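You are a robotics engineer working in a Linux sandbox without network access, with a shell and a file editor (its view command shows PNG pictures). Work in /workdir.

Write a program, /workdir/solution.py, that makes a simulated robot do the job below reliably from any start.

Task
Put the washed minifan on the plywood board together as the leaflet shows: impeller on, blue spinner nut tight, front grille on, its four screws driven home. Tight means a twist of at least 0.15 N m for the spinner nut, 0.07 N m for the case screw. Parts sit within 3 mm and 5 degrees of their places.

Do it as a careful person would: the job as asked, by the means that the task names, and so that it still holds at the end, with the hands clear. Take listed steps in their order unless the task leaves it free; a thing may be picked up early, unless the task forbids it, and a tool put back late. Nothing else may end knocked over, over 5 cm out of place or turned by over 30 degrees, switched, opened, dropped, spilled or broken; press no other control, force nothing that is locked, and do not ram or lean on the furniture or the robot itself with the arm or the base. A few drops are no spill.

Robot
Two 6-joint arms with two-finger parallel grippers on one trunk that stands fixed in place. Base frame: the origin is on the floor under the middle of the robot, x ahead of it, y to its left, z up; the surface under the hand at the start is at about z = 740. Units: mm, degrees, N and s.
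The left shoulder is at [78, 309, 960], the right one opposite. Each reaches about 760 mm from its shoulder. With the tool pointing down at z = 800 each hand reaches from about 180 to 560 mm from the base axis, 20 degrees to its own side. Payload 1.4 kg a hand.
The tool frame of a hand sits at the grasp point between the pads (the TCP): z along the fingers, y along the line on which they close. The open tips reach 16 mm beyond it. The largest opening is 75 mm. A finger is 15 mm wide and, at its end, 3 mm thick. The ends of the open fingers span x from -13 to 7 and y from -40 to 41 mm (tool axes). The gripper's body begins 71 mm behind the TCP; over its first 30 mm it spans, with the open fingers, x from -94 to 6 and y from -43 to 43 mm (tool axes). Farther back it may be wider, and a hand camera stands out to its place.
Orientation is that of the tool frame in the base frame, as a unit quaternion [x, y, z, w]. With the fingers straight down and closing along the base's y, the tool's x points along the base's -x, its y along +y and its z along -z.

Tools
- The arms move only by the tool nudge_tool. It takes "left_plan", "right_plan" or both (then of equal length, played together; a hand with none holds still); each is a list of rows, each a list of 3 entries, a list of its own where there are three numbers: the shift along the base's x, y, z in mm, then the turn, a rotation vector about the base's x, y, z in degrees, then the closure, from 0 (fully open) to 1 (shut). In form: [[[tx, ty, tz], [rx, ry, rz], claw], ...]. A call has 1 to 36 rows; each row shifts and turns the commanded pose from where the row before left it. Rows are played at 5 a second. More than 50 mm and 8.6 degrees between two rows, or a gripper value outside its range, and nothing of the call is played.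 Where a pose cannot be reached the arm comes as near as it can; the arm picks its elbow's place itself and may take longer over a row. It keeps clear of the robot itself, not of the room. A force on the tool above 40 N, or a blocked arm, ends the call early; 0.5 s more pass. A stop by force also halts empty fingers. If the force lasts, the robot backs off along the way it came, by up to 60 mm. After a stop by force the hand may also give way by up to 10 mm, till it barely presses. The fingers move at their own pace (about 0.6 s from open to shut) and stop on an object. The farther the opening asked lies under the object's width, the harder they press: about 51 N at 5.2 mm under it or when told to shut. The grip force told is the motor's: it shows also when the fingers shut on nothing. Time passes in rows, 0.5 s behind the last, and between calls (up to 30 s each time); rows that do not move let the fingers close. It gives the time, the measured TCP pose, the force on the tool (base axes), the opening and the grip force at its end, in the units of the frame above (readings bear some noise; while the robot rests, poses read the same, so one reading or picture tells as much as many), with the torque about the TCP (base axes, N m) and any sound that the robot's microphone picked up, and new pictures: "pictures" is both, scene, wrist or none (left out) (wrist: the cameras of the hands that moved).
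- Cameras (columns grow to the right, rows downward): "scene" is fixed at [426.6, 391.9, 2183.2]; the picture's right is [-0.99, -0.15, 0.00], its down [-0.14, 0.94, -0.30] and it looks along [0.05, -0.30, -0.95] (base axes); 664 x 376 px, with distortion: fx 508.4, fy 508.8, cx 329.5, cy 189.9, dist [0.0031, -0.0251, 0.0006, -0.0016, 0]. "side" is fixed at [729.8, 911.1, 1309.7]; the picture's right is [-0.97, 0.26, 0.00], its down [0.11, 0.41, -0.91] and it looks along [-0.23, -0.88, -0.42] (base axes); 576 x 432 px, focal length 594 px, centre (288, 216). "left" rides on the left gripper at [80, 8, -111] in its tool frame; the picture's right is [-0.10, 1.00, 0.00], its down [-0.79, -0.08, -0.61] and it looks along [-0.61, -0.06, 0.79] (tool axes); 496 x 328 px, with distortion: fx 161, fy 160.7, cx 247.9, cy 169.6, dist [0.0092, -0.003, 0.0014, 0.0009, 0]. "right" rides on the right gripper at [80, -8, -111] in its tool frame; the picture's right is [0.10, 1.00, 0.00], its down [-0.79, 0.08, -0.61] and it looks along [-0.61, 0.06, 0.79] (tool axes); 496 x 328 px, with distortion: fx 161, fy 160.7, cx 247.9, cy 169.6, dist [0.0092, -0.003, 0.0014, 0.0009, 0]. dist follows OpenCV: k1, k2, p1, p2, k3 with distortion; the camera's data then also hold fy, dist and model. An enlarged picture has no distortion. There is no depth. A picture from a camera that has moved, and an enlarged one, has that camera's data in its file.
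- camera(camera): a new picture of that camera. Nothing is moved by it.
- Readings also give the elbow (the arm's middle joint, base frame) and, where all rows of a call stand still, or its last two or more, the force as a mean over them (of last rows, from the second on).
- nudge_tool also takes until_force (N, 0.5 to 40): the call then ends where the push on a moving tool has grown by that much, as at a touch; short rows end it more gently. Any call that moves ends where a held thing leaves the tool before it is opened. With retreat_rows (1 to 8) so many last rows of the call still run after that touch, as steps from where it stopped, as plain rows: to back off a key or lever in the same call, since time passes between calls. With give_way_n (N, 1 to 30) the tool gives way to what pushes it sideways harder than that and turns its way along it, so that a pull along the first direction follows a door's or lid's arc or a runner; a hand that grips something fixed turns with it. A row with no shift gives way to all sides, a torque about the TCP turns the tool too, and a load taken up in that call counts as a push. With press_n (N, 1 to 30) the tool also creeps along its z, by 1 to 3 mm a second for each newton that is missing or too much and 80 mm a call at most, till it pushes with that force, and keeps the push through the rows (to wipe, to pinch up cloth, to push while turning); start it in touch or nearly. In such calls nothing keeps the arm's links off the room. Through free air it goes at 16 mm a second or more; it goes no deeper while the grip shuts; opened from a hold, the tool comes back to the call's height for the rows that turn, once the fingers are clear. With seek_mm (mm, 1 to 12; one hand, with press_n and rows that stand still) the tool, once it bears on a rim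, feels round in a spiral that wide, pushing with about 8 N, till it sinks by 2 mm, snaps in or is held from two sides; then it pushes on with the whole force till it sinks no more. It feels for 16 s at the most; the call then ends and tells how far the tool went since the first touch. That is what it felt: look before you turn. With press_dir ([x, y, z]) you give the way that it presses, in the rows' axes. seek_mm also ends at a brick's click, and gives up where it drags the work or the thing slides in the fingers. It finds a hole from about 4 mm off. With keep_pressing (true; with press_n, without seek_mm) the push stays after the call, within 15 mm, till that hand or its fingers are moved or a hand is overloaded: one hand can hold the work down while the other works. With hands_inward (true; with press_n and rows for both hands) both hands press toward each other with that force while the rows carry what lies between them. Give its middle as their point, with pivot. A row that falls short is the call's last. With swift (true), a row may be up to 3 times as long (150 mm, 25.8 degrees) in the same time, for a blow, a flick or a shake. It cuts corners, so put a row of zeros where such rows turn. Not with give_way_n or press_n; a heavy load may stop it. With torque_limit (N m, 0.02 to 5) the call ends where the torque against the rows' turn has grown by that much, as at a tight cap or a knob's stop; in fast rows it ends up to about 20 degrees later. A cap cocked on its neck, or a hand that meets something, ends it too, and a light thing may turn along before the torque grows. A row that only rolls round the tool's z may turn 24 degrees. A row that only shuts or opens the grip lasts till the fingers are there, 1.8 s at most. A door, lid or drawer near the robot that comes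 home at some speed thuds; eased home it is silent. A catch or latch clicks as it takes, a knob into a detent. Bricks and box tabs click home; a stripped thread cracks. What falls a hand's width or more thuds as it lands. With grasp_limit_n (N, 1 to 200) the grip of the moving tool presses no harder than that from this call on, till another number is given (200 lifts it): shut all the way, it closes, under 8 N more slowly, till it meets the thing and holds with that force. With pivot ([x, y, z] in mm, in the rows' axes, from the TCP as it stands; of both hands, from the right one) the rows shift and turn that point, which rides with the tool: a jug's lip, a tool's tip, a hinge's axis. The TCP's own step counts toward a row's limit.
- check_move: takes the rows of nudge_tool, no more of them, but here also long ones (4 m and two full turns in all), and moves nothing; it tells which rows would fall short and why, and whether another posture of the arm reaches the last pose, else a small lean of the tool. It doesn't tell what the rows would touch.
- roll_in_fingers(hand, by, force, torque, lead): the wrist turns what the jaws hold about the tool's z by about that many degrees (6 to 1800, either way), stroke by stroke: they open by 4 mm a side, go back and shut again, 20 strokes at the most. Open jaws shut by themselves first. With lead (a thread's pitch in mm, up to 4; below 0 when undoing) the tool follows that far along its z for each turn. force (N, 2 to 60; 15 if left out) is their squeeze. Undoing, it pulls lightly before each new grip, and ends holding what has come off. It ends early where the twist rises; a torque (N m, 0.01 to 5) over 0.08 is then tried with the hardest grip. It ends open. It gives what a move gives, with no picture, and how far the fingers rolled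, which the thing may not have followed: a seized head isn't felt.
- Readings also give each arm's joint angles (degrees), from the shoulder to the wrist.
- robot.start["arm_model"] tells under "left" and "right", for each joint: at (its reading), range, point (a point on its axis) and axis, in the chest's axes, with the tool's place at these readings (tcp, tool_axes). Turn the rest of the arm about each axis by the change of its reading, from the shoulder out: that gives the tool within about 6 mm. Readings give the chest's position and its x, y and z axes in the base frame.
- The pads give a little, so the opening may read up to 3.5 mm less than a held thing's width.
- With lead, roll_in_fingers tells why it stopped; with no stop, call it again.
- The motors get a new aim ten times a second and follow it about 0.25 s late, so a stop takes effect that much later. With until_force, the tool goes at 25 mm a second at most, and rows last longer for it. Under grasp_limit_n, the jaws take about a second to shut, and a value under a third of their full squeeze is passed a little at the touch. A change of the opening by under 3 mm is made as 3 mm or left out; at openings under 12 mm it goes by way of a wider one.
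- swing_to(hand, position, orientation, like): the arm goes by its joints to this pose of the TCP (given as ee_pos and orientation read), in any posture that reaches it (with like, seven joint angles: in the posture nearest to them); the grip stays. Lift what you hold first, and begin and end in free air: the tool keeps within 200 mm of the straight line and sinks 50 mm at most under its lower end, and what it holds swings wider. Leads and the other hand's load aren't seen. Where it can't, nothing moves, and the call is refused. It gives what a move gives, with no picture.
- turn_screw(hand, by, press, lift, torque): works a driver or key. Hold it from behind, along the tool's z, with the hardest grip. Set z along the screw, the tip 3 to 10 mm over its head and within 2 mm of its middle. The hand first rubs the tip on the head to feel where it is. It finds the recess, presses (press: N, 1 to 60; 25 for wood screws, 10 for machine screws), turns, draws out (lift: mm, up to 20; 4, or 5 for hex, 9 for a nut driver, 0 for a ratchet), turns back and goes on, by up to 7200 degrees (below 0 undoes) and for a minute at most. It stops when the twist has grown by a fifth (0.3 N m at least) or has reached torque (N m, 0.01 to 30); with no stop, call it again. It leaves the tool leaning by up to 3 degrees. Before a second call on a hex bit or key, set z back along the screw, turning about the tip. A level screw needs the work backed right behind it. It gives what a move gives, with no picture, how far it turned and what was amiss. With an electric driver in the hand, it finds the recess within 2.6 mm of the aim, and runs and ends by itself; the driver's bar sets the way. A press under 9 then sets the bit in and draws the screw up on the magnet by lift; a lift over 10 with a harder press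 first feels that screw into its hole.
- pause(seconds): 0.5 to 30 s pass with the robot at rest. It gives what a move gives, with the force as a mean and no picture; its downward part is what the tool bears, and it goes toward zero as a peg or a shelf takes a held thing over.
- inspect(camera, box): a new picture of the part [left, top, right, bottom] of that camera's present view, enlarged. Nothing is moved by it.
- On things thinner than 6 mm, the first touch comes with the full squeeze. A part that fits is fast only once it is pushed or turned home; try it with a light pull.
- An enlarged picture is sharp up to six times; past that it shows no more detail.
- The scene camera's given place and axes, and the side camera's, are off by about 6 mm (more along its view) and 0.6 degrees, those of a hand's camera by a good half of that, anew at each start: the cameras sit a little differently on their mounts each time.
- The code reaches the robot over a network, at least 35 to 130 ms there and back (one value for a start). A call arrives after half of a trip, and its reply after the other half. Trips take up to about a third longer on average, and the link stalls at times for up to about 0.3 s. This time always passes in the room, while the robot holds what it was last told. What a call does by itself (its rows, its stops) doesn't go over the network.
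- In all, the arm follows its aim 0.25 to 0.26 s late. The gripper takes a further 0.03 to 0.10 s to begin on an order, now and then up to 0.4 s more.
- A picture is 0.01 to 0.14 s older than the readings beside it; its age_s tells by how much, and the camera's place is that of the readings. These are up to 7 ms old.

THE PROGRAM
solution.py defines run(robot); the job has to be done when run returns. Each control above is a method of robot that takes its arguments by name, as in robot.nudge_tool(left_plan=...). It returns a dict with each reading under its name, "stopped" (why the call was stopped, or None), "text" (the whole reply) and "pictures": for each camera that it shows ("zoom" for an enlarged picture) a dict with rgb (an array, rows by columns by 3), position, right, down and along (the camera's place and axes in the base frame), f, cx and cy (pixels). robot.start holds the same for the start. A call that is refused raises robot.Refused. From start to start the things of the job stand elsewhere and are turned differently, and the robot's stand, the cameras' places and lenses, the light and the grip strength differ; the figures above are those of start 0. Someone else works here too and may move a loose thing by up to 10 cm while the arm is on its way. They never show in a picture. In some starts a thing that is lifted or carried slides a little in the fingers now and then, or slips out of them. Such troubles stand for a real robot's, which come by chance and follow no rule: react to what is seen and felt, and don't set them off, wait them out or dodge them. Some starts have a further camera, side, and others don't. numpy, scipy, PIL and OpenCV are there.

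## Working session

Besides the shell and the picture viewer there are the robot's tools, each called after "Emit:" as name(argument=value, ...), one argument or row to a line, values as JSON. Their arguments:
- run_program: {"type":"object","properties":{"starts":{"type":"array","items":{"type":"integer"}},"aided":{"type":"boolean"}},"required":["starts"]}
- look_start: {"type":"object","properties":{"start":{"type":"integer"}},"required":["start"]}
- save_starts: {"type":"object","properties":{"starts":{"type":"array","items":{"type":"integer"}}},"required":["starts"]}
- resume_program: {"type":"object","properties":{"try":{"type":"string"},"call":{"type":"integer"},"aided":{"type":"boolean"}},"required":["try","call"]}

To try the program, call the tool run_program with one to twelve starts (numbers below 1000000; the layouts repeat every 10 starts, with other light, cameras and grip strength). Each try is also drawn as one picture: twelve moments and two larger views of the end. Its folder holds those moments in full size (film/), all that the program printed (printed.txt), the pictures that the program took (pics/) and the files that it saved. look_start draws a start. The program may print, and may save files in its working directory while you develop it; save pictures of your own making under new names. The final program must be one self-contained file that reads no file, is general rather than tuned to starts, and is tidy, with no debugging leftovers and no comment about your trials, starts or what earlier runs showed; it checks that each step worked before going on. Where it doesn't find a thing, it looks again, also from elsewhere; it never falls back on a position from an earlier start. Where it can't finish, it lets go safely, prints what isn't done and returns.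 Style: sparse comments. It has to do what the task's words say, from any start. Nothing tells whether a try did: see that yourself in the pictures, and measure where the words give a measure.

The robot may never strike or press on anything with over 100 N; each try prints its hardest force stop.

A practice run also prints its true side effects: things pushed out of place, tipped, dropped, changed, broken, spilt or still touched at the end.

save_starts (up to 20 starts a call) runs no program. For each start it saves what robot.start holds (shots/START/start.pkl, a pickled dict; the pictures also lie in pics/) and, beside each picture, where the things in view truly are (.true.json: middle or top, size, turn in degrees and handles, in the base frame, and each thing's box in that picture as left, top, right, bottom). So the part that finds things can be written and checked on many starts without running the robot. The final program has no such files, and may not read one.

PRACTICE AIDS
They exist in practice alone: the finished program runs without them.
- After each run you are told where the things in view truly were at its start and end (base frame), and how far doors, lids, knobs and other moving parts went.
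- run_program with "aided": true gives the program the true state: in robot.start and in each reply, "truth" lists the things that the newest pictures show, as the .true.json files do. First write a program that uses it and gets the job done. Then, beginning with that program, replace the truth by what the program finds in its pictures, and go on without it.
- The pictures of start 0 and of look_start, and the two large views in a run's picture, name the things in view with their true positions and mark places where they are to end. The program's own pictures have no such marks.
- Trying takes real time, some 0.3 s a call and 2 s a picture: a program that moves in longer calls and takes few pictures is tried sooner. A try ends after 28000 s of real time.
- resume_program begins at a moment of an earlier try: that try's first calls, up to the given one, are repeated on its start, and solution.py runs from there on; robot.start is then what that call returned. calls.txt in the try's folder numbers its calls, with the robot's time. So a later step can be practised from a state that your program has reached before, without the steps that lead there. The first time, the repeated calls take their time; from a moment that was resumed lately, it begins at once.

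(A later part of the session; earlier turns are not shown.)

```bash
cd /workdir && cat src/d_arm.py src/e_board.py
```

```text
# ---------------------------------------------------------------- the arms
# Joints: turn, shoulder, elbow, wrist pitch, wrist side, roll.

SHOULDER, UPPER_ARM, FOREARM, WRIST, ELBOW_KINK = 20.0, 264.0, 252.2, 74.0, 13.76
WRIST_TO_TCP = np.array([44, 0, 166.3])
LOWEST = np.array([-148, -88, 2, -88, -88, -118])
HIGHEST = np.array([148, 118, 175, 88, 88, 118])
STIFFNESS = np.array([300, 450, 270, 12.5, 12, 12]) * 1000 / np.degrees(1) ** 2
MID_REACH = np.array([0, 25, 110, 45, 0, 0])
OPEN, FINGER_CORNER = 75.0, np.array([6, 0, 15.5])
# The hand but for its fingertips, from the camera round to the gripper's body: x, half width, z.
HAND_PROFILE = np.array([[101, 22, -119], [88, 22, -105], [40, 12, -120], [6, 50, -70], [6, 30, -38], [6, 19, -11],
                         [-29, 14, -11], [-75, 35, -55], [-80, 50, -58], [-105, 50, -58]])
HAND_HULL = np.vstack([np.linspace(HAND_PROFILE[:-1], HAND_PROFILE[1:], 3).reshape(-1, 3) * (1, y, 1) for y in np.linspace(-1, 1, 5)])
BEAM_EDGE = 125, 893


class Failed(Exception):
    pass


def forward(base, q):
    turn = rot(Z * q[0])
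    upper, fore, wrist = (turn @ rot(Y * a) for a in (q[1], q[1] + q[2] - ELBOW_KINK, q[1] + q[2] + q[3]))
    R = wrist @ rot(-X * q[4]) @ rot(Z * q[5])
    links = SHOULDER * turn[:, 0] + UPPER_ARM * upper[:, 2] + FOREARM * fore[:, 2] + WRIST * wrist[:, 2]
    return pose(base + links + R @ WRIST_TO_TCP, R)


def inverse(base, T):
    w = at(T, -WRIST_TO_TCP) - base
    turn = heading(w)
    w, R = w @ rot(Z * turn), rot(-Z * turn) @ T[:3, :3]
    pitch = heading((R[2, 2], R[0, 2])) % 360
    side = np.degrees(np.arcsin(R[1, 2]))
    r, _, h = w - WRIST * rot(Y * pitch)[:, 2] - SHOULDER * X
    bend = np.arccos(np.clip((r * r + h * h - UPPER_ARM ** 2 - FOREARM ** 2) / (2 * UPPER_ARM * FOREARM), -1, 1))
    shoulder = heading((h, r)) - heading((UPPER_ARM + FOREARM * np.cos(bend), FOREARM * np.sin(bend)))
    elbow = np.degrees(bend) + ELBOW_KINK
    roll = heading(rot(X * side) @ rot(-Y * pitch) @ R[:, 0])
    return np.array([turn, shoulder, elbow, pitch - shoulder - elbow, side, roll])


def joint_errors(q, bias):
    """How far the joints are from their readings q.

    bias holds six fixed offsets, which turn the tool but hardly shift it in mid reach, and the shift
    that is left there. Near full stretch the joints cannot make up for the offsets' whole shift.
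    """
    q = np.r_[q[:2], max(q[2], ELBOW_KINK + 2), q[3:]]
    way = bias[6:] + (forward(0, MID_REACH) - forward(0, MID_REACH + bias[:6]))[:3, 3]
    made_up = 1000 * (inverse(0, pose(way / 1000) @ forward(0, q)) - q)
    return bias[:6] + made_up * 8 / max(abs(made_up).max(), 8)


def off_trunk(T):
    """How far a hand with this pose stays from the beam that carries the arms."""
    return np.linalg.norm(np.maximum(at(T, HAND_HULL)[:, ::2] - BEAM_EDGE, 0), axis=1).min()


class Hand:
    """An arm with its gripper and camera.

    The joints' readings are off by some degrees. Each sight of the fan refines these errors and the
    board's pose (the cage's frame, x toward the screwdriver), and all poses here are corrected by them.
    """

    def __init__(self, robot, side):
        self.robot, self.side = robot, side
        start = robot.start
        self.base = np.add(start["chest position"], start["arm_model"][side]["point"][0] * (X + Y))
        self.bias, self.board, self.claw = np.zeros(9), shift(z=TABLE + BOARD + RIM_HEIGHT), 0.0
        self.doubt = np.diag(np.array([1, 1, 1, 4, 3, 4, 4, 4, 7, 300, 300, 1, 0.2, 0.2, 90]) ** 2)
        self.fan, self.load, self.homes = cage, None, {}
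        self.take(start)
        self.aim = self.reading
        self.wide = Shot(start["pictures"][side])
        self.mount = inv(self.reading) @ self.wide.camera

    def take(self, reply):
        self.reply = reply
        R = Rotation.from_quat(reply[self.side + "_orientation"]).as_matrix()
        self.reading = pose(reply[self.side + "_ee_pos"], R)
        self.joints = inverse(self.base, self.reading)
        self.gap = reply[self.side + "_finger_gap"]
        self.force, self.moment = np.array(reply[self.side + "_ft_force"]), np.array(reply[self.side + "_moment"])
        self.twist = self.moment[2]

    @property
    def pose(self):
        return self.true_pose(self.joints, self.bias)

    def true_pose(self, q, bias):
        return forward(self.base, q + joint_errors(q, bias))

    def angles(self, T):
        """What the joints read when the hand truly has this pose."""
        q = true = inverse(self.base, T)
        for _ in range(5):
            q = true - joint_errors(q, self.bias)
        return q

    def room(self, T, bend=8):
        """The degrees that the nearest joint has left at this pose, if the elbow is to keep this bend."""
        q = self.angles(T)
        stretch = min(q[2], inverse(self.base, T)[2]) - ELBOW_KINK - bend
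        return min((q - LOWEST).min(), (HIGHEST - q).min(), stretch)

    def pushing(self, T, point, force):
        """The pose to aim at so that the soft joints, held at T, push with this force at a point of the hand."""
        q = self.angles(T)
        lever = slopes(lambda x: at(forward(self.base, q + x), point), 6)
        return self.true_pose(q + force @ lever / STIFFNESS, self.bias)

    def catch_up(self, share):
        """Takes a share of the joints' present lag into account in all later moves."""
        self.aim = stepped(self.aim, share * offset(self.aim, self.reading))

    def toward(self, point):
        return heading(np.asarray(point) - self.base)

    def rows(self, goals, pace):
        rows, last = [], self.aim
        for goal in goals:
            aim = forward(self.base, self.angles(goal))
            way, turn = aim[:3, 3] - last[:3, 3], rotvec(aim @ inv(last))
            n = int(max(np.ceil(norm(way) / pace[0]), np.ceil(norm(turn) / pace[1]), 1))
            rows, last = rows + n * [[(way / n).tolist(), (turn / n).tolist(), self.claw]], aim
        return rows, last

    def move(self, *goals, gap=None, pace=(30, 8), rest=0, **how):
        """Goes through the poses in straight lines. Returns why it was stopped, or None."""
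        self.claw = self.claw if gap is None else 1 - gap / OPEN
        rows, self.aim = self.rows(goals, pace)
        rows += rest * [[[0, 0, 0], [0, 0, 0], self.claw]]
        for first in range(0, len(rows), 36):
            self.take(self.robot.nudge_tool(**{self.side + "_plan": rows[first:first + 36]}, **how))
            stopped = self.reply["stopped"] or ("out of reach" if "out of reach" in self.reply["text"] else None)
            if stopped:
                self.aim = self.reading
                return stopped
        return None

    def settle(self, goal, point=0 * Z, within=0.6):
        """Brings a point of the hand to its place, although the joints lag. Eases off where it bears on something."""
        for _ in range(5):
            miss = (at(self.pose, point) - at(goal, point)) * (1, 1, 0.5)
            if self.force[2] > 8:
                self.move(shift(z=2 * max(miss[2], 0)) @ goal)
                break
            if max(norm(miss), norm(offset(self.pose, goal)[3:])) < within:
                break
            self.aim = self.reading
            if self.move(goal, pace=(10, 4)):
                break

    def lower(self, goal):
        """Comes down to the goal, at the last in small steps, or as far as it can without bearing on something."""
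        for z in (6, 3, 0):
            if self.move(shift(z=z) @ goal, pace=(5, 4), rest=1) or self.force[2] > 10:
                break

    def can(self, *goals):
        """Whether the arm can go through the poses without meeting its limits or the trunk."""
        if min(map(self.room, goals)) < 2 or min(map(off_trunk, goals)) < 16:
            return False
        route = self.route(goals[0], 80)[:-1]
        rows, _ = self.rows(route[::len(route) // 15 + 1] + list(goals), (500, 120))
        return "fall short" not in self.robot.check_move(**{self.side + "_plan": rows[:36]})["text"]

    def clear(self, T):
        """Whether the hand stays off the board and the fan, with its knob, rim and ears, at this pose."""
        p = at(inv(self.board) @ T, HAND_HULL)
        r, ear = np.hypot(p[:, 0], p[:, 1]), np.linalg.norm(abs(p[:, :2]) - HOLES[1, :2], axis=1)
        zones = [(r < 70) & (self.fan is cage), r < 35, r < 108, ear < 34]
        return (p[:, 2] > np.select(zones, [-30, 35, 19, 11], 5 - RIM_HEIGHT)).all()

    def shot(self, point=None, radius=0.0):
        """A picture of a ball round the point, or of the whole view, with the gripper masked."""
        self.wide.camera = self.pose @ self.mount
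        size = np.array(self.wide.free.shape[::-1])
        middle, half = size / 2, size / 2
        if point is not None:
            depth = max(self.wide.local(point)[2], 30)
            half = size * np.clip(self.wide.f * radius * norm(self.wide.local(point)) / depth ** 2 / size[1], 1 / 12, 0.5)
            middle = np.clip(self.wide.pixel(point), half, size - half)
        box = [int(round(a)) for a in np.r_[middle - half, middle + half]]
        shot = Shot(self.robot.inspect(camera=self.side, box=box)["pictures"]["zoom"], self.wide.camera)
        shot.hide_gripper(self.pose, self.gap)
        return shot

    def viewpoint(self, point, distance, lean=0, aside=0, askance=0):
        """A pose over the fan and off the trunk, near this lean, from which the camera sees the point clear of the fingers."""
        for more in sorted(range(-40, 61, 5), key=abs):
            R = leaning(self.toward(point) + aside, lean + more)
            T = pose(point - distance * R @ rot(-Y * 16)[:, 2], rot(Z * askance) @ R) @ pose(-self.mount[:3, 3])
            T = shift(max(190 - (T @ self.mount)[0, 3], 0), 0, max(self.board[2, 3] + 62 - T[2, 3], 0)) @ T
            if self.room(T, 22) > 2 and self.clear(T) and self.can(T):
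                return T
        return None

    def raised(self, T, height):
        """T at least this high over the rim and with its load over all things, drawn in as far as the reach asks."""
        p = at(inv(self.board) @ T, np.vstack([HAND_HULL, self.load.hull]) if self.load else HAND_HULL)
        under = np.interp(np.hypot(p[:, 0], p[:, 1]), (140, 210), (42, -42)) - p[:, 2]
        T = shift(z=max(self.board[2, 3] + height - T[2, 3], under.max(), 0)) @ T
        for _ in range(15):
            if inverse(self.base, T)[2] < ELBOW_KINK + 15:
                T = pose(10 * unit((self.base - T[:3, 3]) * (X + Y))) @ T
        return self.true_pose(np.clip(self.angles(T), LOWEST + 2, HIGHEST - 2), self.bias)

    def route(self, goal, height):
        a, b = (inverse(self.base, self.raised(T, height)) for T in (self.pose, goal))
        steps = np.linspace(a, b, int(abs(b - a).max() / (4 if self.load else 15)) + 2)
        return [self.raised(forward(self.base, q), height) for q in steps] + [goal]

    def travel(self, goal, height=80, gap=None):
        """Up, across and down to the goal, through free air. Ends early if the load falls."""
        for more in (0, 60, 120):
            self.aim = self.reading
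            stopped = self.move(*self.route(goal, height + more), gap=gap, rest=1)
            if not stopped or "left the tool" in stopped:
                return stopped or self.settle(goal, within=5)
            self.move(shift(40, 0, 20) @ self.pose)
        raise Failed(f"the {self.side} arm was stopped on its way: {stopped}")

    def release(self, opening):
        """Takes the strain off the joints, opens the fingers and draws them off upward."""
        self.load = None
        self.move(shift(z=-1) @ self.pose)
        self.move(gap=opening, rest=1)
        self.move(shift(z=15) @ self.pose, shift(z=45) @ self.pose, pace=(8, 4))

    def park(self, height=170):
        yaw = np.sign(self.base[1]) * 30
        self.travel(self.raised(pose((self.base + 300 * rot(Z * yaw)[:, 0]) * (X + Y), leaning(yaw, 10)), height))

    def seen_with(self, x, T):
        """Where T on the board would show if the offsets and the board's pose were off by x."""
        true = self.true_pose(self.joints, self.bias + x[:9])
        return self.pose @ inv(true) @ stepped(self.board, x[9:]) @ inv(self.board) @ T

    def doubt_of(self, T):
        slope = slopes(lambda x: offset(T, self.seen_with(x, T)), 15)
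        return slope @ self.doubt @ slope.T + spread(1.5, 0.3)

    def learn(self, seen, information):
        """Takes in a sight of the board's frame."""
        noise = np.linalg.inv(information + 1e-4 * np.eye(6)) + spread(0.8, 0.15)
        misfit = lambda x: offset(seen, self.seen_with(x, self.board))
        x = np.zeros(15)
        for _ in range(4):
            slope = slopes(lambda dx: misfit(x + dx), 15)
            gain = self.doubt @ slope.T @ np.linalg.inv(slope @ self.doubt @ slope.T + noise)
            x = gain @ (slope @ x - misfit(x))
        self.bias, self.board = self.bias + x[:9], stepped(self.board, x[9:])
        self.doubt = self.doubt - gain @ slope @ self.doubt + np.diag(6 * [0.03 ** 2] + 3 * [0.2 ** 2] + 6 * [0])
        self.doubt = (self.doubt + self.doubt.T) / 2

    def expect_board(self, board, shifted, turned):
        """Forgets where on the table the board lies, but for this guess."""
        self.board = board
        for k, deviation in ((9, shifted), (10, shifted), (14, turned)):
            self.doubt[k], self.doubt[:, k] = 0, 0
            self.doubt[k, k] = deviation ** 2

    def find_camera(self):
        """Corrects the camera's place on the hand by the open fingers, seen against a light ground."""
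        fit = Fit(self.bare_shot(), open_fingers, self.pose, spread(3, 0.3), 8)
        if fit.score > 0.75:
            self.mount = inv(fit.pose) @ self.pose @ self.mount
        return fit.score > 0.75

    def bare_shot(self):
        shot = self.shot(at(self.pose, (0, 0, 0)), 38)
        shot.free[:] = 1
        return shot


# ---------------------------------------------------------------- the board
# The fan stands at the edge of the arms' reach, so the board is drawn nearer for the work and pushed back after it.

DRIVER_LEAN, DRIVER_REACH, DRIVER_SWING = 70, 157.0, 50
PEG, OFF_TRUNK = HOLDERS[0], 220


def look_from(hand, point, *view):
    view = hand.viewpoint(point, *view)
    if view is not None:
        hand.travel(view, gap=OPEN)
    return view is not None


def sight(hand, tries=6, radius=140):
    """Looks at the fan on the board from where the hand is. Returns its pose as seen, or None."""
    shot = hand.shot(at(hand.board, -25 * Z), radius)
    if hand.load:
        shot.hide(at(hand.pose, hand.load.hull))
    fit = Fit(shot, hand.fan, hand.board, hand.doubt_of(hand.board), tries)
    if fit.score < 0.6 or fit.count < 100:
        return None
    hand.learn(fit.pose, fit.information)
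    return fit.pose


def inspect_fan(hand, *views):
    """Sights the fan from the given distances, leans and sides, and from others where that fails."""
    wanted, seen = max(len(views), 1), None
    for view in (*views, (270, 10, 0), (270, 30, 25), (270, 30, -25), (350, 20, 0)):
        if wanted and look_from(hand, hand.board[:3, 3], *view):
            found = sight(hand, 24, 160)
            if found is None:
                hand.expect_board(hand.board, 40, 10)
            else:
                seen, wanted = found, wanted - 1
    if seen is None:
        raise Failed("the fan is not to be seen")
    return seen


def search_cage(hand, shot):
    level = shift(z=hand.board[2, 3])
    middle = level @ pose(hand.base * (X + Y) + 550 * unit(hand.pose[:3, 2] * (X + Y)))
    ground, best = Ground(shot, middle, -30, 450, 450), None
    for point, share in ground.peaks(ground.yellow(), 90, 4):
        for yaw in (0, 30, 60) if share > 0.2 and (best is None or best.score < 0.72) else ():
            hand.expect_board(middle @ pose(point * (X + Y), rot(Z * yaw)), 25, 10)
            fit = Fit(shot, cage, hand.board, hand.doubt_of(hand.board), 15)
            if fit.count > 150 and (best is None or fit.score > best.score):
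                best = fit
    return best if best and best.score > 0.6 else None


def find_board(hand):
    """Finds the cage, and by the grille beside it which way the board lies."""
    ahead = hand.toward((600, 0, 0))
    for aside, out in ((0, 430), (30, 400), (-30, 400), (0, 300), (60, 350)):
        yaw = ahead + aside
        place = (hand.base + out * rot(Z * yaw)[:, 0]) * (X + Y) + (hand.board[2, 3] + 230) * Z
        hand.travel(pose(place, leaning(yaw, 35)), 200, gap=OPEN)
        shot = hand.shot()
        fit = search_cage(hand, shot)
        if fit is None:
            continue
        ground = Ground(shot, fit.pose, -70, 360, 360)
        ways = [a for a in (0, 90, 180, 270) if abs(wrap(heading(fit.pose[:3, 1]) + a)) < 85]
        shares = [ground.yellow()[np.linalg.norm((ground.points - rot(Z * a) @ (-255 * X))[..., :2], axis=2) < 90].mean()
                  for a in ways]
        if max(shares) > 0.25:
            seen = fit.pose @ spin(ways[np.argmax(shares)])
            hand.expect_board(pose(seen[:3, 3] * (X + Y) + hand.board[2, 3] * Z, rot(Z * heading(seen[:3, 0]))), 60, 10)
            hand.learn(seen, np.linalg.inv(spread(3, 1)))
            return
    raise Failed("the board with the cage was not found")


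def calibrate(hand):
    for point in ((40, -130, -87), (200, -20, -87), (-150, -100, -87)):
        place = at(hand.board, point)
        R = leaning(hand.toward(place), 15)
        hand.travel(hand.raised(pose(place - R @ (hand.mount[:3, 3] + 400 * rot(-Y * 32)[:, 2]), R), 120), gap=OPEN)
        if hand.find_camera():
            return inspect_fan(hand, (270, 30, -30), (270, 30, 30), (380, 45, 0))
    raise Failed(f"the {hand.side} camera does not show the fingers clearly")


def gripping(point, yaw, lean):
    """The pose with the fingers' lowest corners level with the point and their pads over it."""
    R = leaning(yaw, lean)
    return pose(point - min(6 - lean / 8, 4) * rot(Z * yaw)[:, 0] - R @ FINGER_CORNER, R)


def drawn(way):
    """How the board moves, in its own axes, when its peg is drawn this way."""
    turn = np.degrees(np.cross(PEG, way)[2] / (235 ** 2 + PEG[:2] @ PEG[:2]))
    return pose(PEG + way) @ spin(turn) @ pose(-PEG)


def working_room(left, right, way):
    """The degrees that the arms have to spare once the board is drawn this way, less if its end comes near the trunk."""
    board = right.board @ drawn(way)
    heads, knobs = at(board, HOLES + 30 * Z), at(board, [[-250, 0, -20], [0, 0, 60]])
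    return min(*(right.room(pose(p + DRIVER_REACH * Z, leaning(right.toward(p) + swing, DRIVER_LEAN)), 24)
                 for p in heads for swing in (-DRIVER_SWING, DRIVER_SWING)),
               *(right.room(gripping(p + 30 * Z, right.toward(p), 42)) for p in heads),
               *(left.room(pose(p, leaning(left.toward(p), 42))) for p in knobs),
               (at(board, (330, -55, 0))[0] - OFF_TRUNK) / 3)


def peg_grip(hand, start, run):
    """A grip on the peg with which the arm can move it along the run, or None."""
    for aside in (0, 30, -30, 60, -60):
        for lean in (15, 25, 0, 35, 45, -15):
            T = gripping(start, hand.toward(start + run / 2) + aside, lean)
            if hand.clear(T) and hand.can(shift(z=40) @ T, T, pose(run + 15 * unit(run)) @ T, pose(run + 50 * Z) @ T):
                return T
    return None


def grip_peg(hand, run):
    """Takes the board by one of its pegs. False if the arm could not move it along the run."""
    middle = lambda: at(hand.board, HOLDERS.mean(0))
    find = lambda: Fit(hand.shot(middle(), 70), holders, hand.board, hand.doubt_of(hand.board), 12)
    for aside in (0, 30, -30, 0):
        fit = find() if look_from(hand, middle(), 230, 10, aside) else None
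        if fit is None or fit.score < 0.6:
            hand.expect_board(hand.board, 40, 10)
            inspect_fan(hand)
            continue
        start = at(fit.pose, PEG - 12 * Z)
        grip = peg_grip(hand, start, run)
        if grip is None:
            return False
        hand.travel(shift(z=40) @ grip, 0, gap=38)
        fit = find()
        grip = pose((fit.score > 0.5) * (at(fit.pose, PEG - 12 * Z) - start)) @ grip
        hand.move(shift(z=30) @ grip, grip, pace=(8, 4), rest=1)
        hand.settle(grip, within=1.5)
        hand.move(gap=0, rest=1, grasp_limit_n=200)
        if 13 < hand.gap < 21:
            return True
        hand.release(38)
    raise Failed("the board could not be taken by its peg")


def slide_board(hand, way):
    """Slides the board this way in its own axes, or part of it, as hard as it takes, and looks where it has got to."""
    runs = (share * hand.board[:3, :3] @ way * (X + Y) for share in (1, 0.75, 0.5))
    run = next((run for run in runs if grip_peg(hand, run)), None)
    if run is None:
        raise Failed("the board's peg is out of reach")
    before, moved, force = hand.pose, 0 * Z, 6 * unit(run) + 3 * Z
    for _ in range(26):
        goal = moved + min(norm(run - moved), 18) * unit(run - moved)
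        hand.move(hand.pushing(pose(goal) @ before, 0 * Z, force), pace=(6, 3))
        moved = (hand.pose[:3, 3] - before[:3, 3]) * (X + Y)
        force += (goal - moved) / 8 + (norm(run - moved) < 18) * unit(run)
        if hand.gap < 13 or (run - moved) @ unit(run) < 5 or norm(force) > 30:
            break
    doubt = (12, 4) if hand.gap > 13 else (50, 12)
    hand.release(38)
    hand.expect_board(hand.board @ drawn(moved @ hand.board[:3, :3] * (X + Y)), *doubt)
    inspect_fan(hand)


def draw_board(left, right):
    """Finds the board and draws it just as near as the work needs."""
    left.park()
    find_board(right)
    calibrate(right)
    right.homes["board"] = right.board
    ways = [np.array([x, -y, 0.0]) for x in range(-10, 181, 10) for y in range(-20, 111, 10) if x or y]
    for least in (-4, -6, -8, -10):
        if working_room(left, right, 0 * Z) < least:
            way = max(ways, key=lambda way: min(working_room(left, right, way), 3) - norm(way) / 50)
            slide_board(right, way + 3 * unit(way))
    left.expect_board(right.board, 15, 3)


def return_board(hand):
    for play in (12, 12, 16, 20, 25, 30):
        way = (at(inv(hand.board) @ hand.homes.get("board", hand.board), PEG) - PEG) * (X + Y)
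        if norm(way) < play:
            return
        slide_board(hand, way)
    raise Failed("the board does not go back to its place")
```

```bash
cd /workdir && cat src/f_loose.py src/g_fan.py
```

```text
# ---------------------------------------------------------------- loose things

class Part:
    """A loose thing.

    Its outline, the ball round it, the height and width of its grip and its outermost points; the patch
    that it makes in a picture, the end of the board where it lies, how it rests there and the turns to try.
    sure holds the scores from which a fit is believed where the part is expected and where it is sought;
    pad is the point of the tool that takes it when it lies.
    """

    def __init__(self, name, model, middle, radius, grip, width, hull,
                 patch=None, side=1, rest=np.eye(4), turns=(0,), sure=(0.52, 0.55), pad=None, opening=None):
        self.name, self.model, self.middle, self.radius, self.hull = name, model, middle * Z, radius, np.array(hull)
        self.grip, self.width, self.opening = grip * Z, width, opening or width + 24
        self.patch, self.side, self.rest, self.turns, self.sure, self.pad = patch, side, rest, turns, sure, pad


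def circle(radius):
    return [radius * rot(Z * a)[:, 0] for a in range(0, 360, 30)]


IMPELLER = Part("impeller", impeller, 22, 35, 18, 32, circle(70), (Ground.white, 8500, 10), sure=(0.6, 0.75))
NUT = Part("spinner nut", nut, 10, 25, 6.5, 27.5, [0 * Z], (Ground.blue, 800, 2), -1)
GRILLE = Part("grille", grille, 13, 140, 19, 42, circle(130), (Ground.yellow, 36000, 14), -1,
              shift(z=6.7), range(0, 90, 10), (0.5, 0.72))
DRIVER = Part("screwdriver", screwdriver, 102, 120, DRIVER_REACH, 34, [0 * Z, 100 * Z, 205 * Z], (Ground.black, 2100, 4), 1,
              pose((-157, 0, 7), rot(Y * 87.5)), (0, 180), (0.57, 0.6), (0, 0, 3))
STANDING_SCREW = Part("screw", screw_in_holder, 4.5, 18, 12.5, 9, [0 * Z], opening=22)
SET_SCREW = Part("screw", head_on_ear, SCREW, 10, 13.5, 9, [0 * Z], sure=(0.45, 0.52), opening=16)
UPRIGHT_SCREW = Part("screw", fallen_screw, 9.5, 20, 12.5, 9, [0 * Z], opening=20)
UPTURNED_SCREW = Part("screw", screw_on_head, 9.5, 20, 6.5, 5, [0 * Z], rest=pose(SCREW * Z, rot(180 * X)), opening=20)
LYING_SCREW = Part("screw", fallen_screw, 9.5, 20, 16.2, 9, [0 * Z, SCREW * Z], (Ground.pale, 100, 14), 1,
                   pose((-10.8, 0, 2.4), rot(Y * 81.6)), (0, 180), (0.52, 0.57), (2.5, 0, 12.5), 20)
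LOOKOUTS = (200, -20), (100, -130), (280, 60), (0, 100), (-150, -100), (-250, 60)


def look(hand, part, guess, doubt, tries=3, strict=False):
    """The part's pose as the hand sees it near the guess, or None."""
    radius = part.radius + 2.5 * np.sqrt(doubt[0, 0])
    fit = Fit(hand.shot(at(guess, part.middle), radius), part.model, guess, doubt, tries)
    return fit.pose if fit.score > part.sure[strict] and fit.count > 25 else None


def patches(hand, part, spot):
    """Where round the spot the part may lie, and which way, in the board's frame. Places on the board come first."""
    mask, area, bridge = part.patch
    shot = hand.shot(spot, 160) if area < 500 else hand.shot()
    for centre, radius in zip([0 * Z, *HOLES], (102, 29, 29, 29, 29)):
        shot.hide(at(hand.board, [centre + p + z * Z for p in circle(radius) for z in (15, -40)]))
    ground = Ground(shot, hand.board, at(part.rest, part.middle)[2] - RIM_HEIGHT, 450, 280)
    found = []
    for point, way in list(ground.blobs(mask(ground), area, bridge))[:3]:
        lower = BOARD * (abs(point[:2]) > BOARD_SIZE / 2).any()
        x, y, _ = shot.on_plane(shot.pixel(at(hand.board, point)), hand.board, point[2] - lower)
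        found.append(shift(x, y, -RIM_HEIGHT - lower) @ spin(way))
    return sorted(found, key=lambda T: -T[2, 3])


def search(hand, part, *forms):
    """Looks over the board and the table for the part, then from close by whether it is there in any of its forms."""
    doubt = lambda form: carried(spread(*2 * [min(form.radius / 3, 12)], 2, 0.6, 0.6, 12 if len(form.turns) > 1 else 0.1), form.rest)
    for x, y in LOOKOUTS:
        spot = at(hand.board, (part.side * x, y, -RIM_HEIGHT))
        for place in patches(hand, part, spot) if look_from(hand, spot, 380, 5) else ():
            point = at(hand.board @ place, at(part.rest, part.middle) * Z)
            if not look_from(hand, point, 280, 5):
                continue
            shot = hand.shot(point, 1.2 * part.radius + 30)
            fits = [Fit(shot, form.model, hand.board @ place @ spin(a) @ form.rest, doubt(form), 9)
                    for form in (part, *forms) for a in form.turns]
            fit = max(fits, key=lambda fit: fit.score)
            if fit.score > part.sure[1] and fit.count > 30:
                return fit.pose
    raise Failed(f"the {part.name} was not found")


def least_lean(hand, points, swings=(0,)):
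    """The most upright lean at which the hand reaches all the points at ease, also when swung round them."""
    reaches = lambda lean: all(hand.room(gripping(p, hand.toward(p) + a, lean), 24) > 4 for p in points for a in swings)
    return next((lean for lean in range(10, 48, 2) if reaches(lean)), 48)


def comes_down(hand, grip):
    """Whether the hand can come down to the grip, with its fingertips off the pegs."""
    tips = at(inv(hand.board) @ grip, [(0, -11, 16), (0, 11, 16)])
    off_pegs = np.linalg.norm(tips[:, None] - HOLDERS + 12 * Z, axis=2).min() > 15
    return off_pegs and hand.clear(grip) and hand.can(shift(z=35) @ grip, grip)


def upright_grip(hand, part, seen, place, swings=(0,), least=0):
    """A way to take the standing part, as a function of its pose, with which it can be stood at the place."""
    point = at(seen, part.grip)
    least = max(least, least_lean(hand, [point + 35 * Z]), least_lean(hand, [place + part.grip + z * Z for z in (0, 30)], swings))
    for lean in range(least, 50, 7):
        for aside in sorted(range(-90, 91, 15), key=abs):
            yaw = hand.toward(point) + aside
            if off_trunk(gripping(point, yaw, lean)) > 35 and comes_down(hand, gripping(point, yaw, lean)):
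                return lambda T: gripping(at(T, part.grip), yaw, lean)
    return None


def holds(hand, part):
    return abs(hand.gap + 1.5 - part.width) < 3.5


def take(hand, part, seen, grip, force=35):
    """Takes the part up from about where it was seen. True if it is then the hand's load."""
    hand.travel(shift(z=35) @ grip(seen), gap=part.opening)
    closer = look(hand, part, seen, carried(spread(5, 5, 0.5 if part is SET_SCREW else 2.5, 0.5, 0.5, 1), part.rest))
    if closer is None and part not in (SET_SCREW, UPRIGHT_SCREW, LYING_SCREW):  # from here a stray screw may be hidden
        return False
    seen = seen if closer is None else closer
    hand.move(shift(z=20) @ grip(seen), pace=(7, 4))
    hand.lower(grip(seen))
    if norm(offset(hand.pose, grip(seen))[:3]) > 12:
        return False
    for _ in range(2):
        hand.settle(grip(seen), within=0.8)
        before, closer = grip(seen), look(hand, part, seen, carried(spread(1.5, 0.4), part.rest))
        seen = seen if closer is None else closer
        if norm(offset(before, grip(seen))[:3]) < 1.5:
            break
    held, source = inv(hand.pose) @ seen, inv(hand.board) @ seen
    held[1, 3] -= at(held, part.grip)[1]
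    hand.move(gap=0, rest=1, grasp_limit_n=force)
    if holds(hand, part):
        hand.homes.setdefault(part.name, source)
        if not hand.move(shift(z=25) @ hand.pose, pace=(5, 4)) and holds(hand, part):
            hand.load = Load(hand, part, held, source)
            return True
    hand.move(gap=part.opening, rest=1)
    return False


class Load:
    """A part in a hand, to be brought upright over a spot of the fan. Heights are those of its origin over that spot."""

    def __init__(self, hand, part, held, source, spot=0 * Z):
        self.hand, self.part, self.held, self.source = hand, part, held, source
        self.spot, self.frame, self.yaw = spot, hand.board, hand.toward(at(hand.board, spot))

    @property
    def hull(self):
        return at(self.held, self.part.hull)

    def goal(self, z, swing=0, aside=0 * Z):
        T = self.frame @ pose(self.spot + aside + z * Z)
        now = heading(np.cross((T @ inv(self.held))[:3, 1], Z))
        turn = self.yaw + swing - now
        return T @ spin(turn - wrap(turn, 90) if self.part is GRILLE else turn) @ inv(self.held)

    def place(self):
        return at(inv(self.frame) @ self.hand.pose, self.held[:3, 3]) - self.spot

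    def swing(self):
        return wrap(heading(np.cross(self.hand.pose[:3, 1], Z)) - self.yaw)

    def ahead(self, swing):
        return rot(Z * (self.yaw + swing)) @ X @ self.frame[:3, :3]

    def sight_fan(self):
        seen = sight(self.hand)
        self.frame = self.hand.board if seen is None else seen

    def in_hand(self):
        """Looks how the part sits in the fingers. False if it is not there."""
        for doubt, tries in ((spread(1, 1.5), 3), (spread(5, 5), 18)) if holds(self.hand, self.part) else ():
            seen = look(self.hand, self.part, self.hand.pose @ self.held, carried(doubt, pose(-self.part.grip)), tries)
            if seen is not None:
                self.held = inv(self.hand.pose) @ seen
                return True
        return False

    def set_on(self, hover, above, passed, seat, swing=0):
        """Lowers the part toward its seat till it has passed a height, anew where it catches. False if it does not."""
        hand, ahead = self.hand, self.ahead(swing)
        hand.travel(self.goal(hover, swing), -RIM_HEIGHT)
        swing = self.swing()
        for step in (0, 0, -1.5, 1.5, -3, 3):
            if not self.in_hand():
                break
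            self.sight_fan()
            hand.settle(self.goal(above, swing, step * ahead), self.held[:3, 3])
            hand.move(self.goal(seat - 4, swing, step * ahead), pace=(2, 2), rest=1)
            if self.place()[2] > seat + 0.5:
                hand.move(*(self.goal(seat - 4, swing, step * ahead + p) for p in circle(2.5) + [0 * Z]), rest=1)
            if self.place()[2] < passed:
                return holds(hand, self.part)
            hand.move(self.goal(hover, swing), pace=(5, 4))
        return False

    def draw_tight(self, turn, twist):
        """Turns on in small steps till the wrist feels the twist. False if the stroke ends before that."""
        last = 0
        for swing in np.arange(self.swing() - 1, -DRIVER_SWING, -5):
            turn(swing, rest=2)
            if last + self.hand.twist > 2 * twist:
                return True
            last = self.hand.twist
        return False

    def let_go(self):
        self.hand.release(self.part.opening)

    def laying(self, place):
        return place @ inv(self.held)

    def lay(self, place=None):
        """Lays the part down at a pose on the board, or where it was taken."""
        hand, place = self.hand, self.source if place is None else place

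        def goal(z):
            T = self.laying(place)
            return hand.board @ shift(z=z + max(1 - RIM_HEIGHT - at(T, 16 * Z)[2], 0)) @ T

        if hand.gap > 2 and not hand.travel(goal(35), -RIM_HEIGHT):
            self.in_hand()
            hand.settle(goal(12), within=1)
            hand.lower(goal(-2))
        self.let_go()


def empty(hand):
    if hand.load:
        hand.load.lay()


def lying_grip(part, turn, lean):
    """A grip on a lying part, as a function of its pose. With turn 180 its tip is on the camera's side."""
    return lambda T: pose(at(T, part.grip), leaning(heading(-T[:3, 2]) + turn, lean)) @ pose(np.negative(part.pad))


def free_places(hand, part, grip, near):
    """Poses in which the part lies free on the board and the grip reaches it, the least turned first."""
    places = [shift(x, y, -RIM_HEIGHT) @ spin(a) @ pose(-at(part.rest, part.middle) * X) @ part.rest
              for x in range(200, 280, 15) for y in range(-15, 61, 15) for a in range(0, 360, 10)]
    for place in sorted(places, key=lambda T: between(T[:3, 2], near[:3, 2]) + 0.2 * norm(T[:2, 3] - near[:2, 3])):
        p = at(place, np.linspace(part.hull[0], part.hull[-1], 12))[:, :2]
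        free = (abs(p) < BOARD_SIZE / 2 - 5).all() and np.hypot(*p.T).min() > 140
        if free and np.linalg.norm(p[:, None] - HOLDERS[:, :2], axis=2).min() > 55:
            T = grip(hand.board @ place)
            easy = min(hand.room(T), hand.room(shift(z=35) @ T)) > 16 and all(hand.clear(pose(d) @ T) for d in circle(10))
            if easy and comes_down(hand, T):
                yield place


def move_lying(hand, part, seen, places):
    """Moves a lying part to the first of the places to which a grip leads."""
    grips = [lying_grip(part, turn + slant, lean)
             for slant in ((0,) if part is DRIVER else (0, 30, -30)) for lean in (0, 20, -10, 35, -20, 45) for turn in (0, 180)]
    grips = sorted((grip for grip in grips if comes_down(hand, grip(seen))), key=lambda grip: off_trunk(grip(seen)) < 30)
    for place in places if grips else ():
        for grip in (grip for grip in grips if comes_down(hand, grip(hand.board @ place))):
            if take(hand, part, seen, grip):
                hand.load.lay(place)
            return
    raise Failed(f"the {part.name} lies out of reach")


def take_lying(hand, part, seen, grip):
    """Takes a lying part firmly by this grip, or else lays it handier for that. True if it is the hand's load."""
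    if hand.room(grip(seen)) > 5 and comes_down(hand, grip(seen)):
        return take(hand, part, seen, grip, 200)
    move_lying(hand, part, seen, free_places(hand, part, grip, inv(hand.board) @ seen))
    return False


# ---------------------------------------------------------------- impeller, nut and grille

IMPELLER_SEAT, NUT_START, NUT_SEAT, NUT_PITCH, NUT_TWIST = -41, -5.5, -11, 1.0, 0.3


def pick(hand, part, swings=(0,), seen=None):
    """Takes the part from where it was seen or is found, so that it can be put on the fan."""
    for _ in range(4):
        seen = search(hand, part) if seen is None else seen
        grip = upright_grip(hand, part, seen, hand.board[:3, 3], swings)
        if grip is None:
            raise Failed(f"the {part.name} lies out of reach")
        if take(hand, part, seen, grip):
            return hand.load
        seen = None
    raise Failed(f"the {part.name} could not be picked up")


def on_shaft(hand, part, seat):
    """The part's pose on the shaft, or None, and whether it is down on its seat."""
    for aside in (0, 30, -30):
        seated = inspect_fan(hand, (230, 25, aside)) @ shift(z=seat)
        seen = look(hand, part, seated, spread(0.4, 0.4, 6, 0.5, 0.5, 0.1), 6)
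        if seen is not None and norm(offset(seated, seen)[:3]) < 4:
            return seen, True
    return seen, False


def put_impeller(hand):
    seen = None
    for _ in range(4):
        load, seen = pick(hand, IMPELLER, seen=seen), None
        if not load.set_on(25, 4, -6, -8):
            load.lay()
            continue
        hand.move(load.goal(IMPELLER_SEAT - 5), pace=(3, 2), rest=1)
        load.let_go()
        seen, seated = on_shaft(hand, IMPELLER, IMPELLER_SEAT)
        if seated:
            return hand.park()
    raise Failed("the impeller does not go onto its shaft")


def arc(step, start, end, pose_at):
    return [pose_at(a) for a in np.linspace(start, end, int(np.ceil(abs(end - start) / step)) + 1)[1:]]


def run_nut_down(load):
    """Turns the nut on by quarter turns. True once it is tight."""
    hand, top = load.hand, min(load.place()[2], NUT_START + 1)
    for stroke in range(45):
        z = top - min(stroke * NUT_PITCH / 4, NUT_START - NUT_SEAT + 1)
        turn = lambda end, **how: hand.move(*arc(7.6, load.swing(), end, lambda a: load.goal(z - 3, a)), **how)
        if (turn(-45, torque_limit=0.15) or hand.twist > 0.15) and load.draw_tight(turn, NUT_TWIST):
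            return True
        hand.move(load.goal(z - 0.5, load.swing()), gap=38, rest=1)
        hand.move(*arc(15, load.swing(), 45, lambda a: load.goal(z - 0.5, a)), pace=(50, 20), swift=True)
        hand.catch_up(0.4)
        hand.move(load.goal(z - 0.5, 45), gap=0, rest=1, grasp_limit_n=45)
        if not holds(hand, NUT):
            break
    return False


def put_nut(hand):
    calibrate(hand)
    for _ in range(4):
        load = pick(hand, NUT, (-45, 45))
        if not load.set_on(12, 4, -3.5, NUT_START, 45):
            load.lay()
            continue
        hand.load = None
        try:
            tight = run_nut_down(load)
        finally:
            load.let_go()
        seen, seated = on_shaft(hand, NUT, NUT_SEAT)
        if tight and seated:
            return
        if seen is not None:
            raise Failed("the spinner nut does not come tight on the impeller")
    raise Failed("the spinner nut does not go onto the shaft")


def on_cage(hand):
    """The grille's pose on the cage, or None, and whether it sits there with its ears over the bosses."""
    for aside in (0, 30, -30):
        turns = sorted(range(-42, 48, 6), key=abs) if look_from(hand, hand.board[:3, 3], 270, 25, aside) else ()
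        looks = (look(hand, GRILLE, hand.board @ spin(a), spread(4, 2), 18, strict=True) for a in turns)
        seen = next((T for T in looks if T is not None), None)
        if seen is not None and (abs(offset(hand.board, seen)) < (4, 4, 3.5, 1.5, 1.5, 1.5)).all():
            return seen, True
    return seen, False


def put_grille(hand, other):
    seen = None
    for _ in range(4):
        load, seen = pick(hand, GRILLE, seen=seen), None
        if not load.set_on(32, 10, 3, 0):
            load.lay(hand.homes[GRILLE.name])
            inspect_fan(hand)
            continue
        load.let_go()
        seen, seated = on_cage(hand)
        if seated:
            hand.fan = other.fan = grille
            return hand.park()
    raise Failed("the grille does not sit on the cage")
```

```bash
cd /workdir && cat src/h_screws.py
```

```text
# ---------------------------------------------------------------- the screws

HEAD_LOOSE, HEAD_HOME = 14.3, 10.0
FRONT_VIEWS = (400, 30, 30, 35), (400, 30, 20, 35), (400, 30, 40, 35)
SIDE_VIEWS = (420, 30, -40, 45), (440, 30, -30, 45), (420, 30, -50, 40)
LOW_VIEWS = (340, 40, -35, 40), (360, 40, -20, 35)


def crossing(rays, points, pull=0):
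    """The point nearest to the lines through the points along the rays, if a weight may pull it toward zero."""
    across = [np.eye(3) - np.outer(ray, ray) for ray in rays]
    return np.linalg.solve(sum(across) + pull, sum(P @ p for P, p in zip(across, points)))


class Guided(Load):
    """A load whose tip is brought to one of the holes under the eye of the other hand."""

    def __init__(self, hand, eye, part, hole, height):
        super().__init__(hand, part, hand.load.held, hand.load.source, hole + height * Z)
        self.eye, self.hole, self.seen = eye, hole, eye.board

    def tip(self):
        return inv(self.frame) @ self.hand.pose @ self.held

    def sight_from(self, views):
        """What sight_tip finds from the first of the views that shows the tip."""
        for view in views:
            if holds(self.hand, self.part) and look_from(self.eye, at(self.eye.board, self.hole + 40 * Z), *view):
                seen = sight(self.eye)
                self.seen = self.eye.board if seen is None else seen
                found = self.sight_tip()
                if found:
                    return found
        raise Failed(f"the {self.part.name}'s tip is not to be seen over the hole")

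    def correct(self, rays, places, deviations, axis=None):
        """Takes in the lines on which the tip was seen, given how far off it may be ahead, aside and up. Returns how far it was."""
        ahead, tip = self.ahead(self.swing()), self.tip()
        pull = np.array([ahead, np.cross(Z, ahead), Z]).T * 0.6 / deviations
        way = crossing(rays, [place - self.place() for place in places], pull @ pull.T)
        tilt = 0 * Z if axis is None else np.degrees(np.cross(tip[:3, 2], axis))
        self.held = inv(self.hand.pose) @ self.frame @ pose(tip[:3, 3] + way, rot(tilt) @ tip[:3, :3])
        return norm(way)


class Insertion(Guided):
    """A screw on its way into its hole."""

    def __init__(self, hand, eye, hole):
        super().__init__(hand, eye, UPRIGHT_SCREW, hole, HEAD_LOOSE - SCREW)
        along_pads = spin(heading(self.held[1, :3]) - 90)
        self.held, self.source = self.held @ along_pads, self.source @ along_pads
        self.ear = pose(hole, rot(Z * heading(hole)))

    def find_tip(self, hand, fan):
        """A hand's ray to the tip and the screw's pose, in the fan's frame as the ear under the screw gives it."""
        shot = hand.shot(at(fan @ self.tip(), 3 * Z), 21)
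        shot.hide_gripper(fan @ inv(self.frame) @ self.hand.pose, self.hand.gap)
        tip = Fit(shot, screw_over_ear, fan @ self.tip(), carried(spread(3, 1.2, 2, 1, 6, 0.1), shift(z=-15)), 9)
        shot.hide(at(tip.pose, [p + z * Z for p in circle(3.2) for z in (0.5, SCREW)]))
        under = Fit(shot, ear, fan @ self.ear, spread(1.5, 0.1), 3)
        if tip.score < 0.6 or under.score < 0.55 or tip.count < 12:
            return None
        tip, camera = (self.ear @ inv(under.pose) @ T for T in (tip.pose, shot.camera))
        return unit(tip[:3, 3] - camera[:3, 3]), tip

    def sight_tip(self):
        return self.find_tip(self.eye, self.seen)

    def hover(self, swing, watched):
        """Brings the tip over the hole. It comes from above each time, so that the joints lag as they will on the way in."""
        for _ in range(5):
            self.hand.move(*(self.goal(z, swing) for z in (20.5, 17.5, 15.5, 14.5)))
            if not watched:
                self.sight_fan()
            sights = [watched and self.sight_tip() or self.sight_from(LOW_VIEWS + SIDE_VIEWS), self.find_tip(self.hand, self.frame)]
            rays, tips = zip(*filter(None, sights))
            askew = between(tips[0][:3, 2], self.tip()[:3, 2]) > 6
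            self.correct(rays, [T[:3, 3] - self.spot for T in tips], (4, 1.5, 3), tips[0][:3, 2] if askew else None)
            self.hand.catch_up(0.7)
            if norm(self.place()[:2]) < 0.7 and not askew:
                return
            watched = True

    def feel_in(self, swing):
        """Draws the tip to and fro across the hole under a light push."""
        star = [circle(3)[k] for k in (0, 6, 8, 2, 4, 10)] + [0 * Z]
        pushed = [self.hand.pushing(self.goal(-1.5, swing, p), self.held[:3, 3], -3 * Z) for p in star]
        self.hand.move(*pushed, self.goal(-1.5, swing), pace=(3, 2), rest=1)

    def set_in(self):
        """True once the tip has sunk into the thread's mouth, past the top of the boss."""
        hand, swings = self.hand, sorted(range(-45, 76, 15), key=abs)
        swing = next((a for a in swings if comes_down(hand, self.goal(0, a))), None)
        if swing is None or hand.travel(self.goal(25, swing), -RIM_HEIGHT):
            return False
        for attempt, passed in enumerate((0.9, 1.0, 1.1, 1.3, 1.5)):
            self.hover(swing, attempt > 0)
            hand.move(self.goal(-2, swing), pace=(2, 2), rest=1)
            if self.place()[2] > 0:
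                self.feel_in(swing)
            if self.place()[2] < passed:
                return holds(hand, self.part)
        return False


def farthest_first(hand, points):
    return sorted(map(tuple, points), key=lambda p: -norm(at(hand.board, p) - hand.base))


def take_standing(hand, part, seen, hole):
    grip = upright_grip(hand, part, seen, at(hand.board, hole), least=26)
    return grip is not None and take(hand, part, seen, grip, 200)


def tip_over(hand, seen):
    """Pushes a screw that stands on its head over with a fingertip, toward the free part of the board."""
    grip = upright_grip(hand, UPTURNED_SCREW, seen, seen[:3, 3])
    if grip is not None:
        around = grip(seen)
        side = np.sign(at(inv(around) @ hand.board, (*LOOKOUTS[0], -RIM_HEIGHT))[1])
        hand.travel(shift(z=35) @ around, gap=UPTURNED_SCREW.opening)
        hand.lower(around)
        hand.move(around @ shift(y=19 * side), pace=(3, 4), rest=1)


def fetch_screw(hand, holders, hole):
    """Takes a screw from the next holder that has one, or else one that has fallen."""
    for holder in islice(holders, 2 * len(HOLDERS)):
        if take_standing(hand, STANDING_SCREW, hand.board @ pose(holder + (STANDING - SCREW) * Z), hole):
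            return
    for _ in range(8):
        seen = search(hand, LYING_SCREW, UPRIGHT_SCREW, UPTURNED_SCREW)
        if seen[2, 2] < -0.7:
            tip_over(hand, seen)
        elif seen[2, 2] > 0.7:
            take_standing(hand, UPRIGHT_SCREW, seen, hole)
        else:
            take_lying(hand, LYING_SCREW, seen, lying_grip(LYING_SCREW, 180, -18))
        if hand.load:
            return
    raise Failed("a fallen screw could not be picked up")


def stand_screw(hand, eye, hole):
    """Stands the held screw in the hole, or puts it back. True if it went in."""
    hand.load = Insertion(hand, eye, hole)
    try:
        went_in = hand.load.set_in()
    except Failed:
        went_in = False
    if went_in:
        hand.release(13.5)
    eye.park()
    if not went_in:
        hand.load.lay()
    return went_in


def find_heads(hand):
    """For each hole, where a head stands at it in the fan's frame, as seen from several sides, or None."""
    lines = {tuple(hole): [] for hole in HOLES}
    for view, aside in enumerate((-40, 0, 40, 20, -20)):
        if view > 2 and min(map(len, lines.values())) > 1:
            break
        fan = inspect_fan(hand, (310, 25 if aside else 5, aside))
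        for hole, found in lines.items():
            guess = fan @ pose(hole + (HEAD_LOOSE - SCREW) * Z)
            seen = look(hand, SET_SCREW, guess, spread(2.5, 2.5, 2, 0.5, 0.5, 0.1), 6, strict=True)
            if seen is not None:
                top, eye = at(inv(fan), [at(seen, SCREW * Z), at(hand.pose, hand.mount[:3, 3])])
                found.append((unit(top - eye), top))
    proud = lambda found: len(found) > 1 and crossing(*zip(*found))[2] > HEAD_HOME
    return {hole: np.mean(found, 0)[1] if proud(found) else None for hole, found in lines.items()}


def put_screw(hand, eye, hole, holders):
    for _ in range(4):
        fetch_screw(hand, holders, hole)
        if stand_screw(hand, eye, hole):
            return


def reset_screw(hand, eye, hole, top):
    """Takes a screw that has missed the thread, by where the top of its head is, and stands it in the hole anew."""
    if take_standing(hand, SET_SCREW, hand.board @ pose(top - SCREW * Z), hole):
        stand_screw(hand, eye, hole)


def put_screws(hand, eye):
    inspect_fan(hand)
    holders, wrong = cycle(farthest_first(hand, HOLDERS)), dict.fromkeys(map(tuple, HOLES))
    for play in (2.6, 2.8, 3.0, 3.5):
        for hole in farthest_first(hand, wrong):
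            with suppress(Failed):
                if wrong[hole] is None:
                    put_screw(hand, eye, np.array(hole), holders)
                else:
                    reset_screw(hand, eye, np.array(hole), wrong[hole])
            empty(hand)
        wrong = {hole: top for hole, top in find_heads(hand).items() if top is None or norm(top - hole - HEAD_LOOSE * Z) > play}
        if not wrong:
            return
    raise Failed(f"{len(wrong)} of the screws could not be stood in the holes")
```

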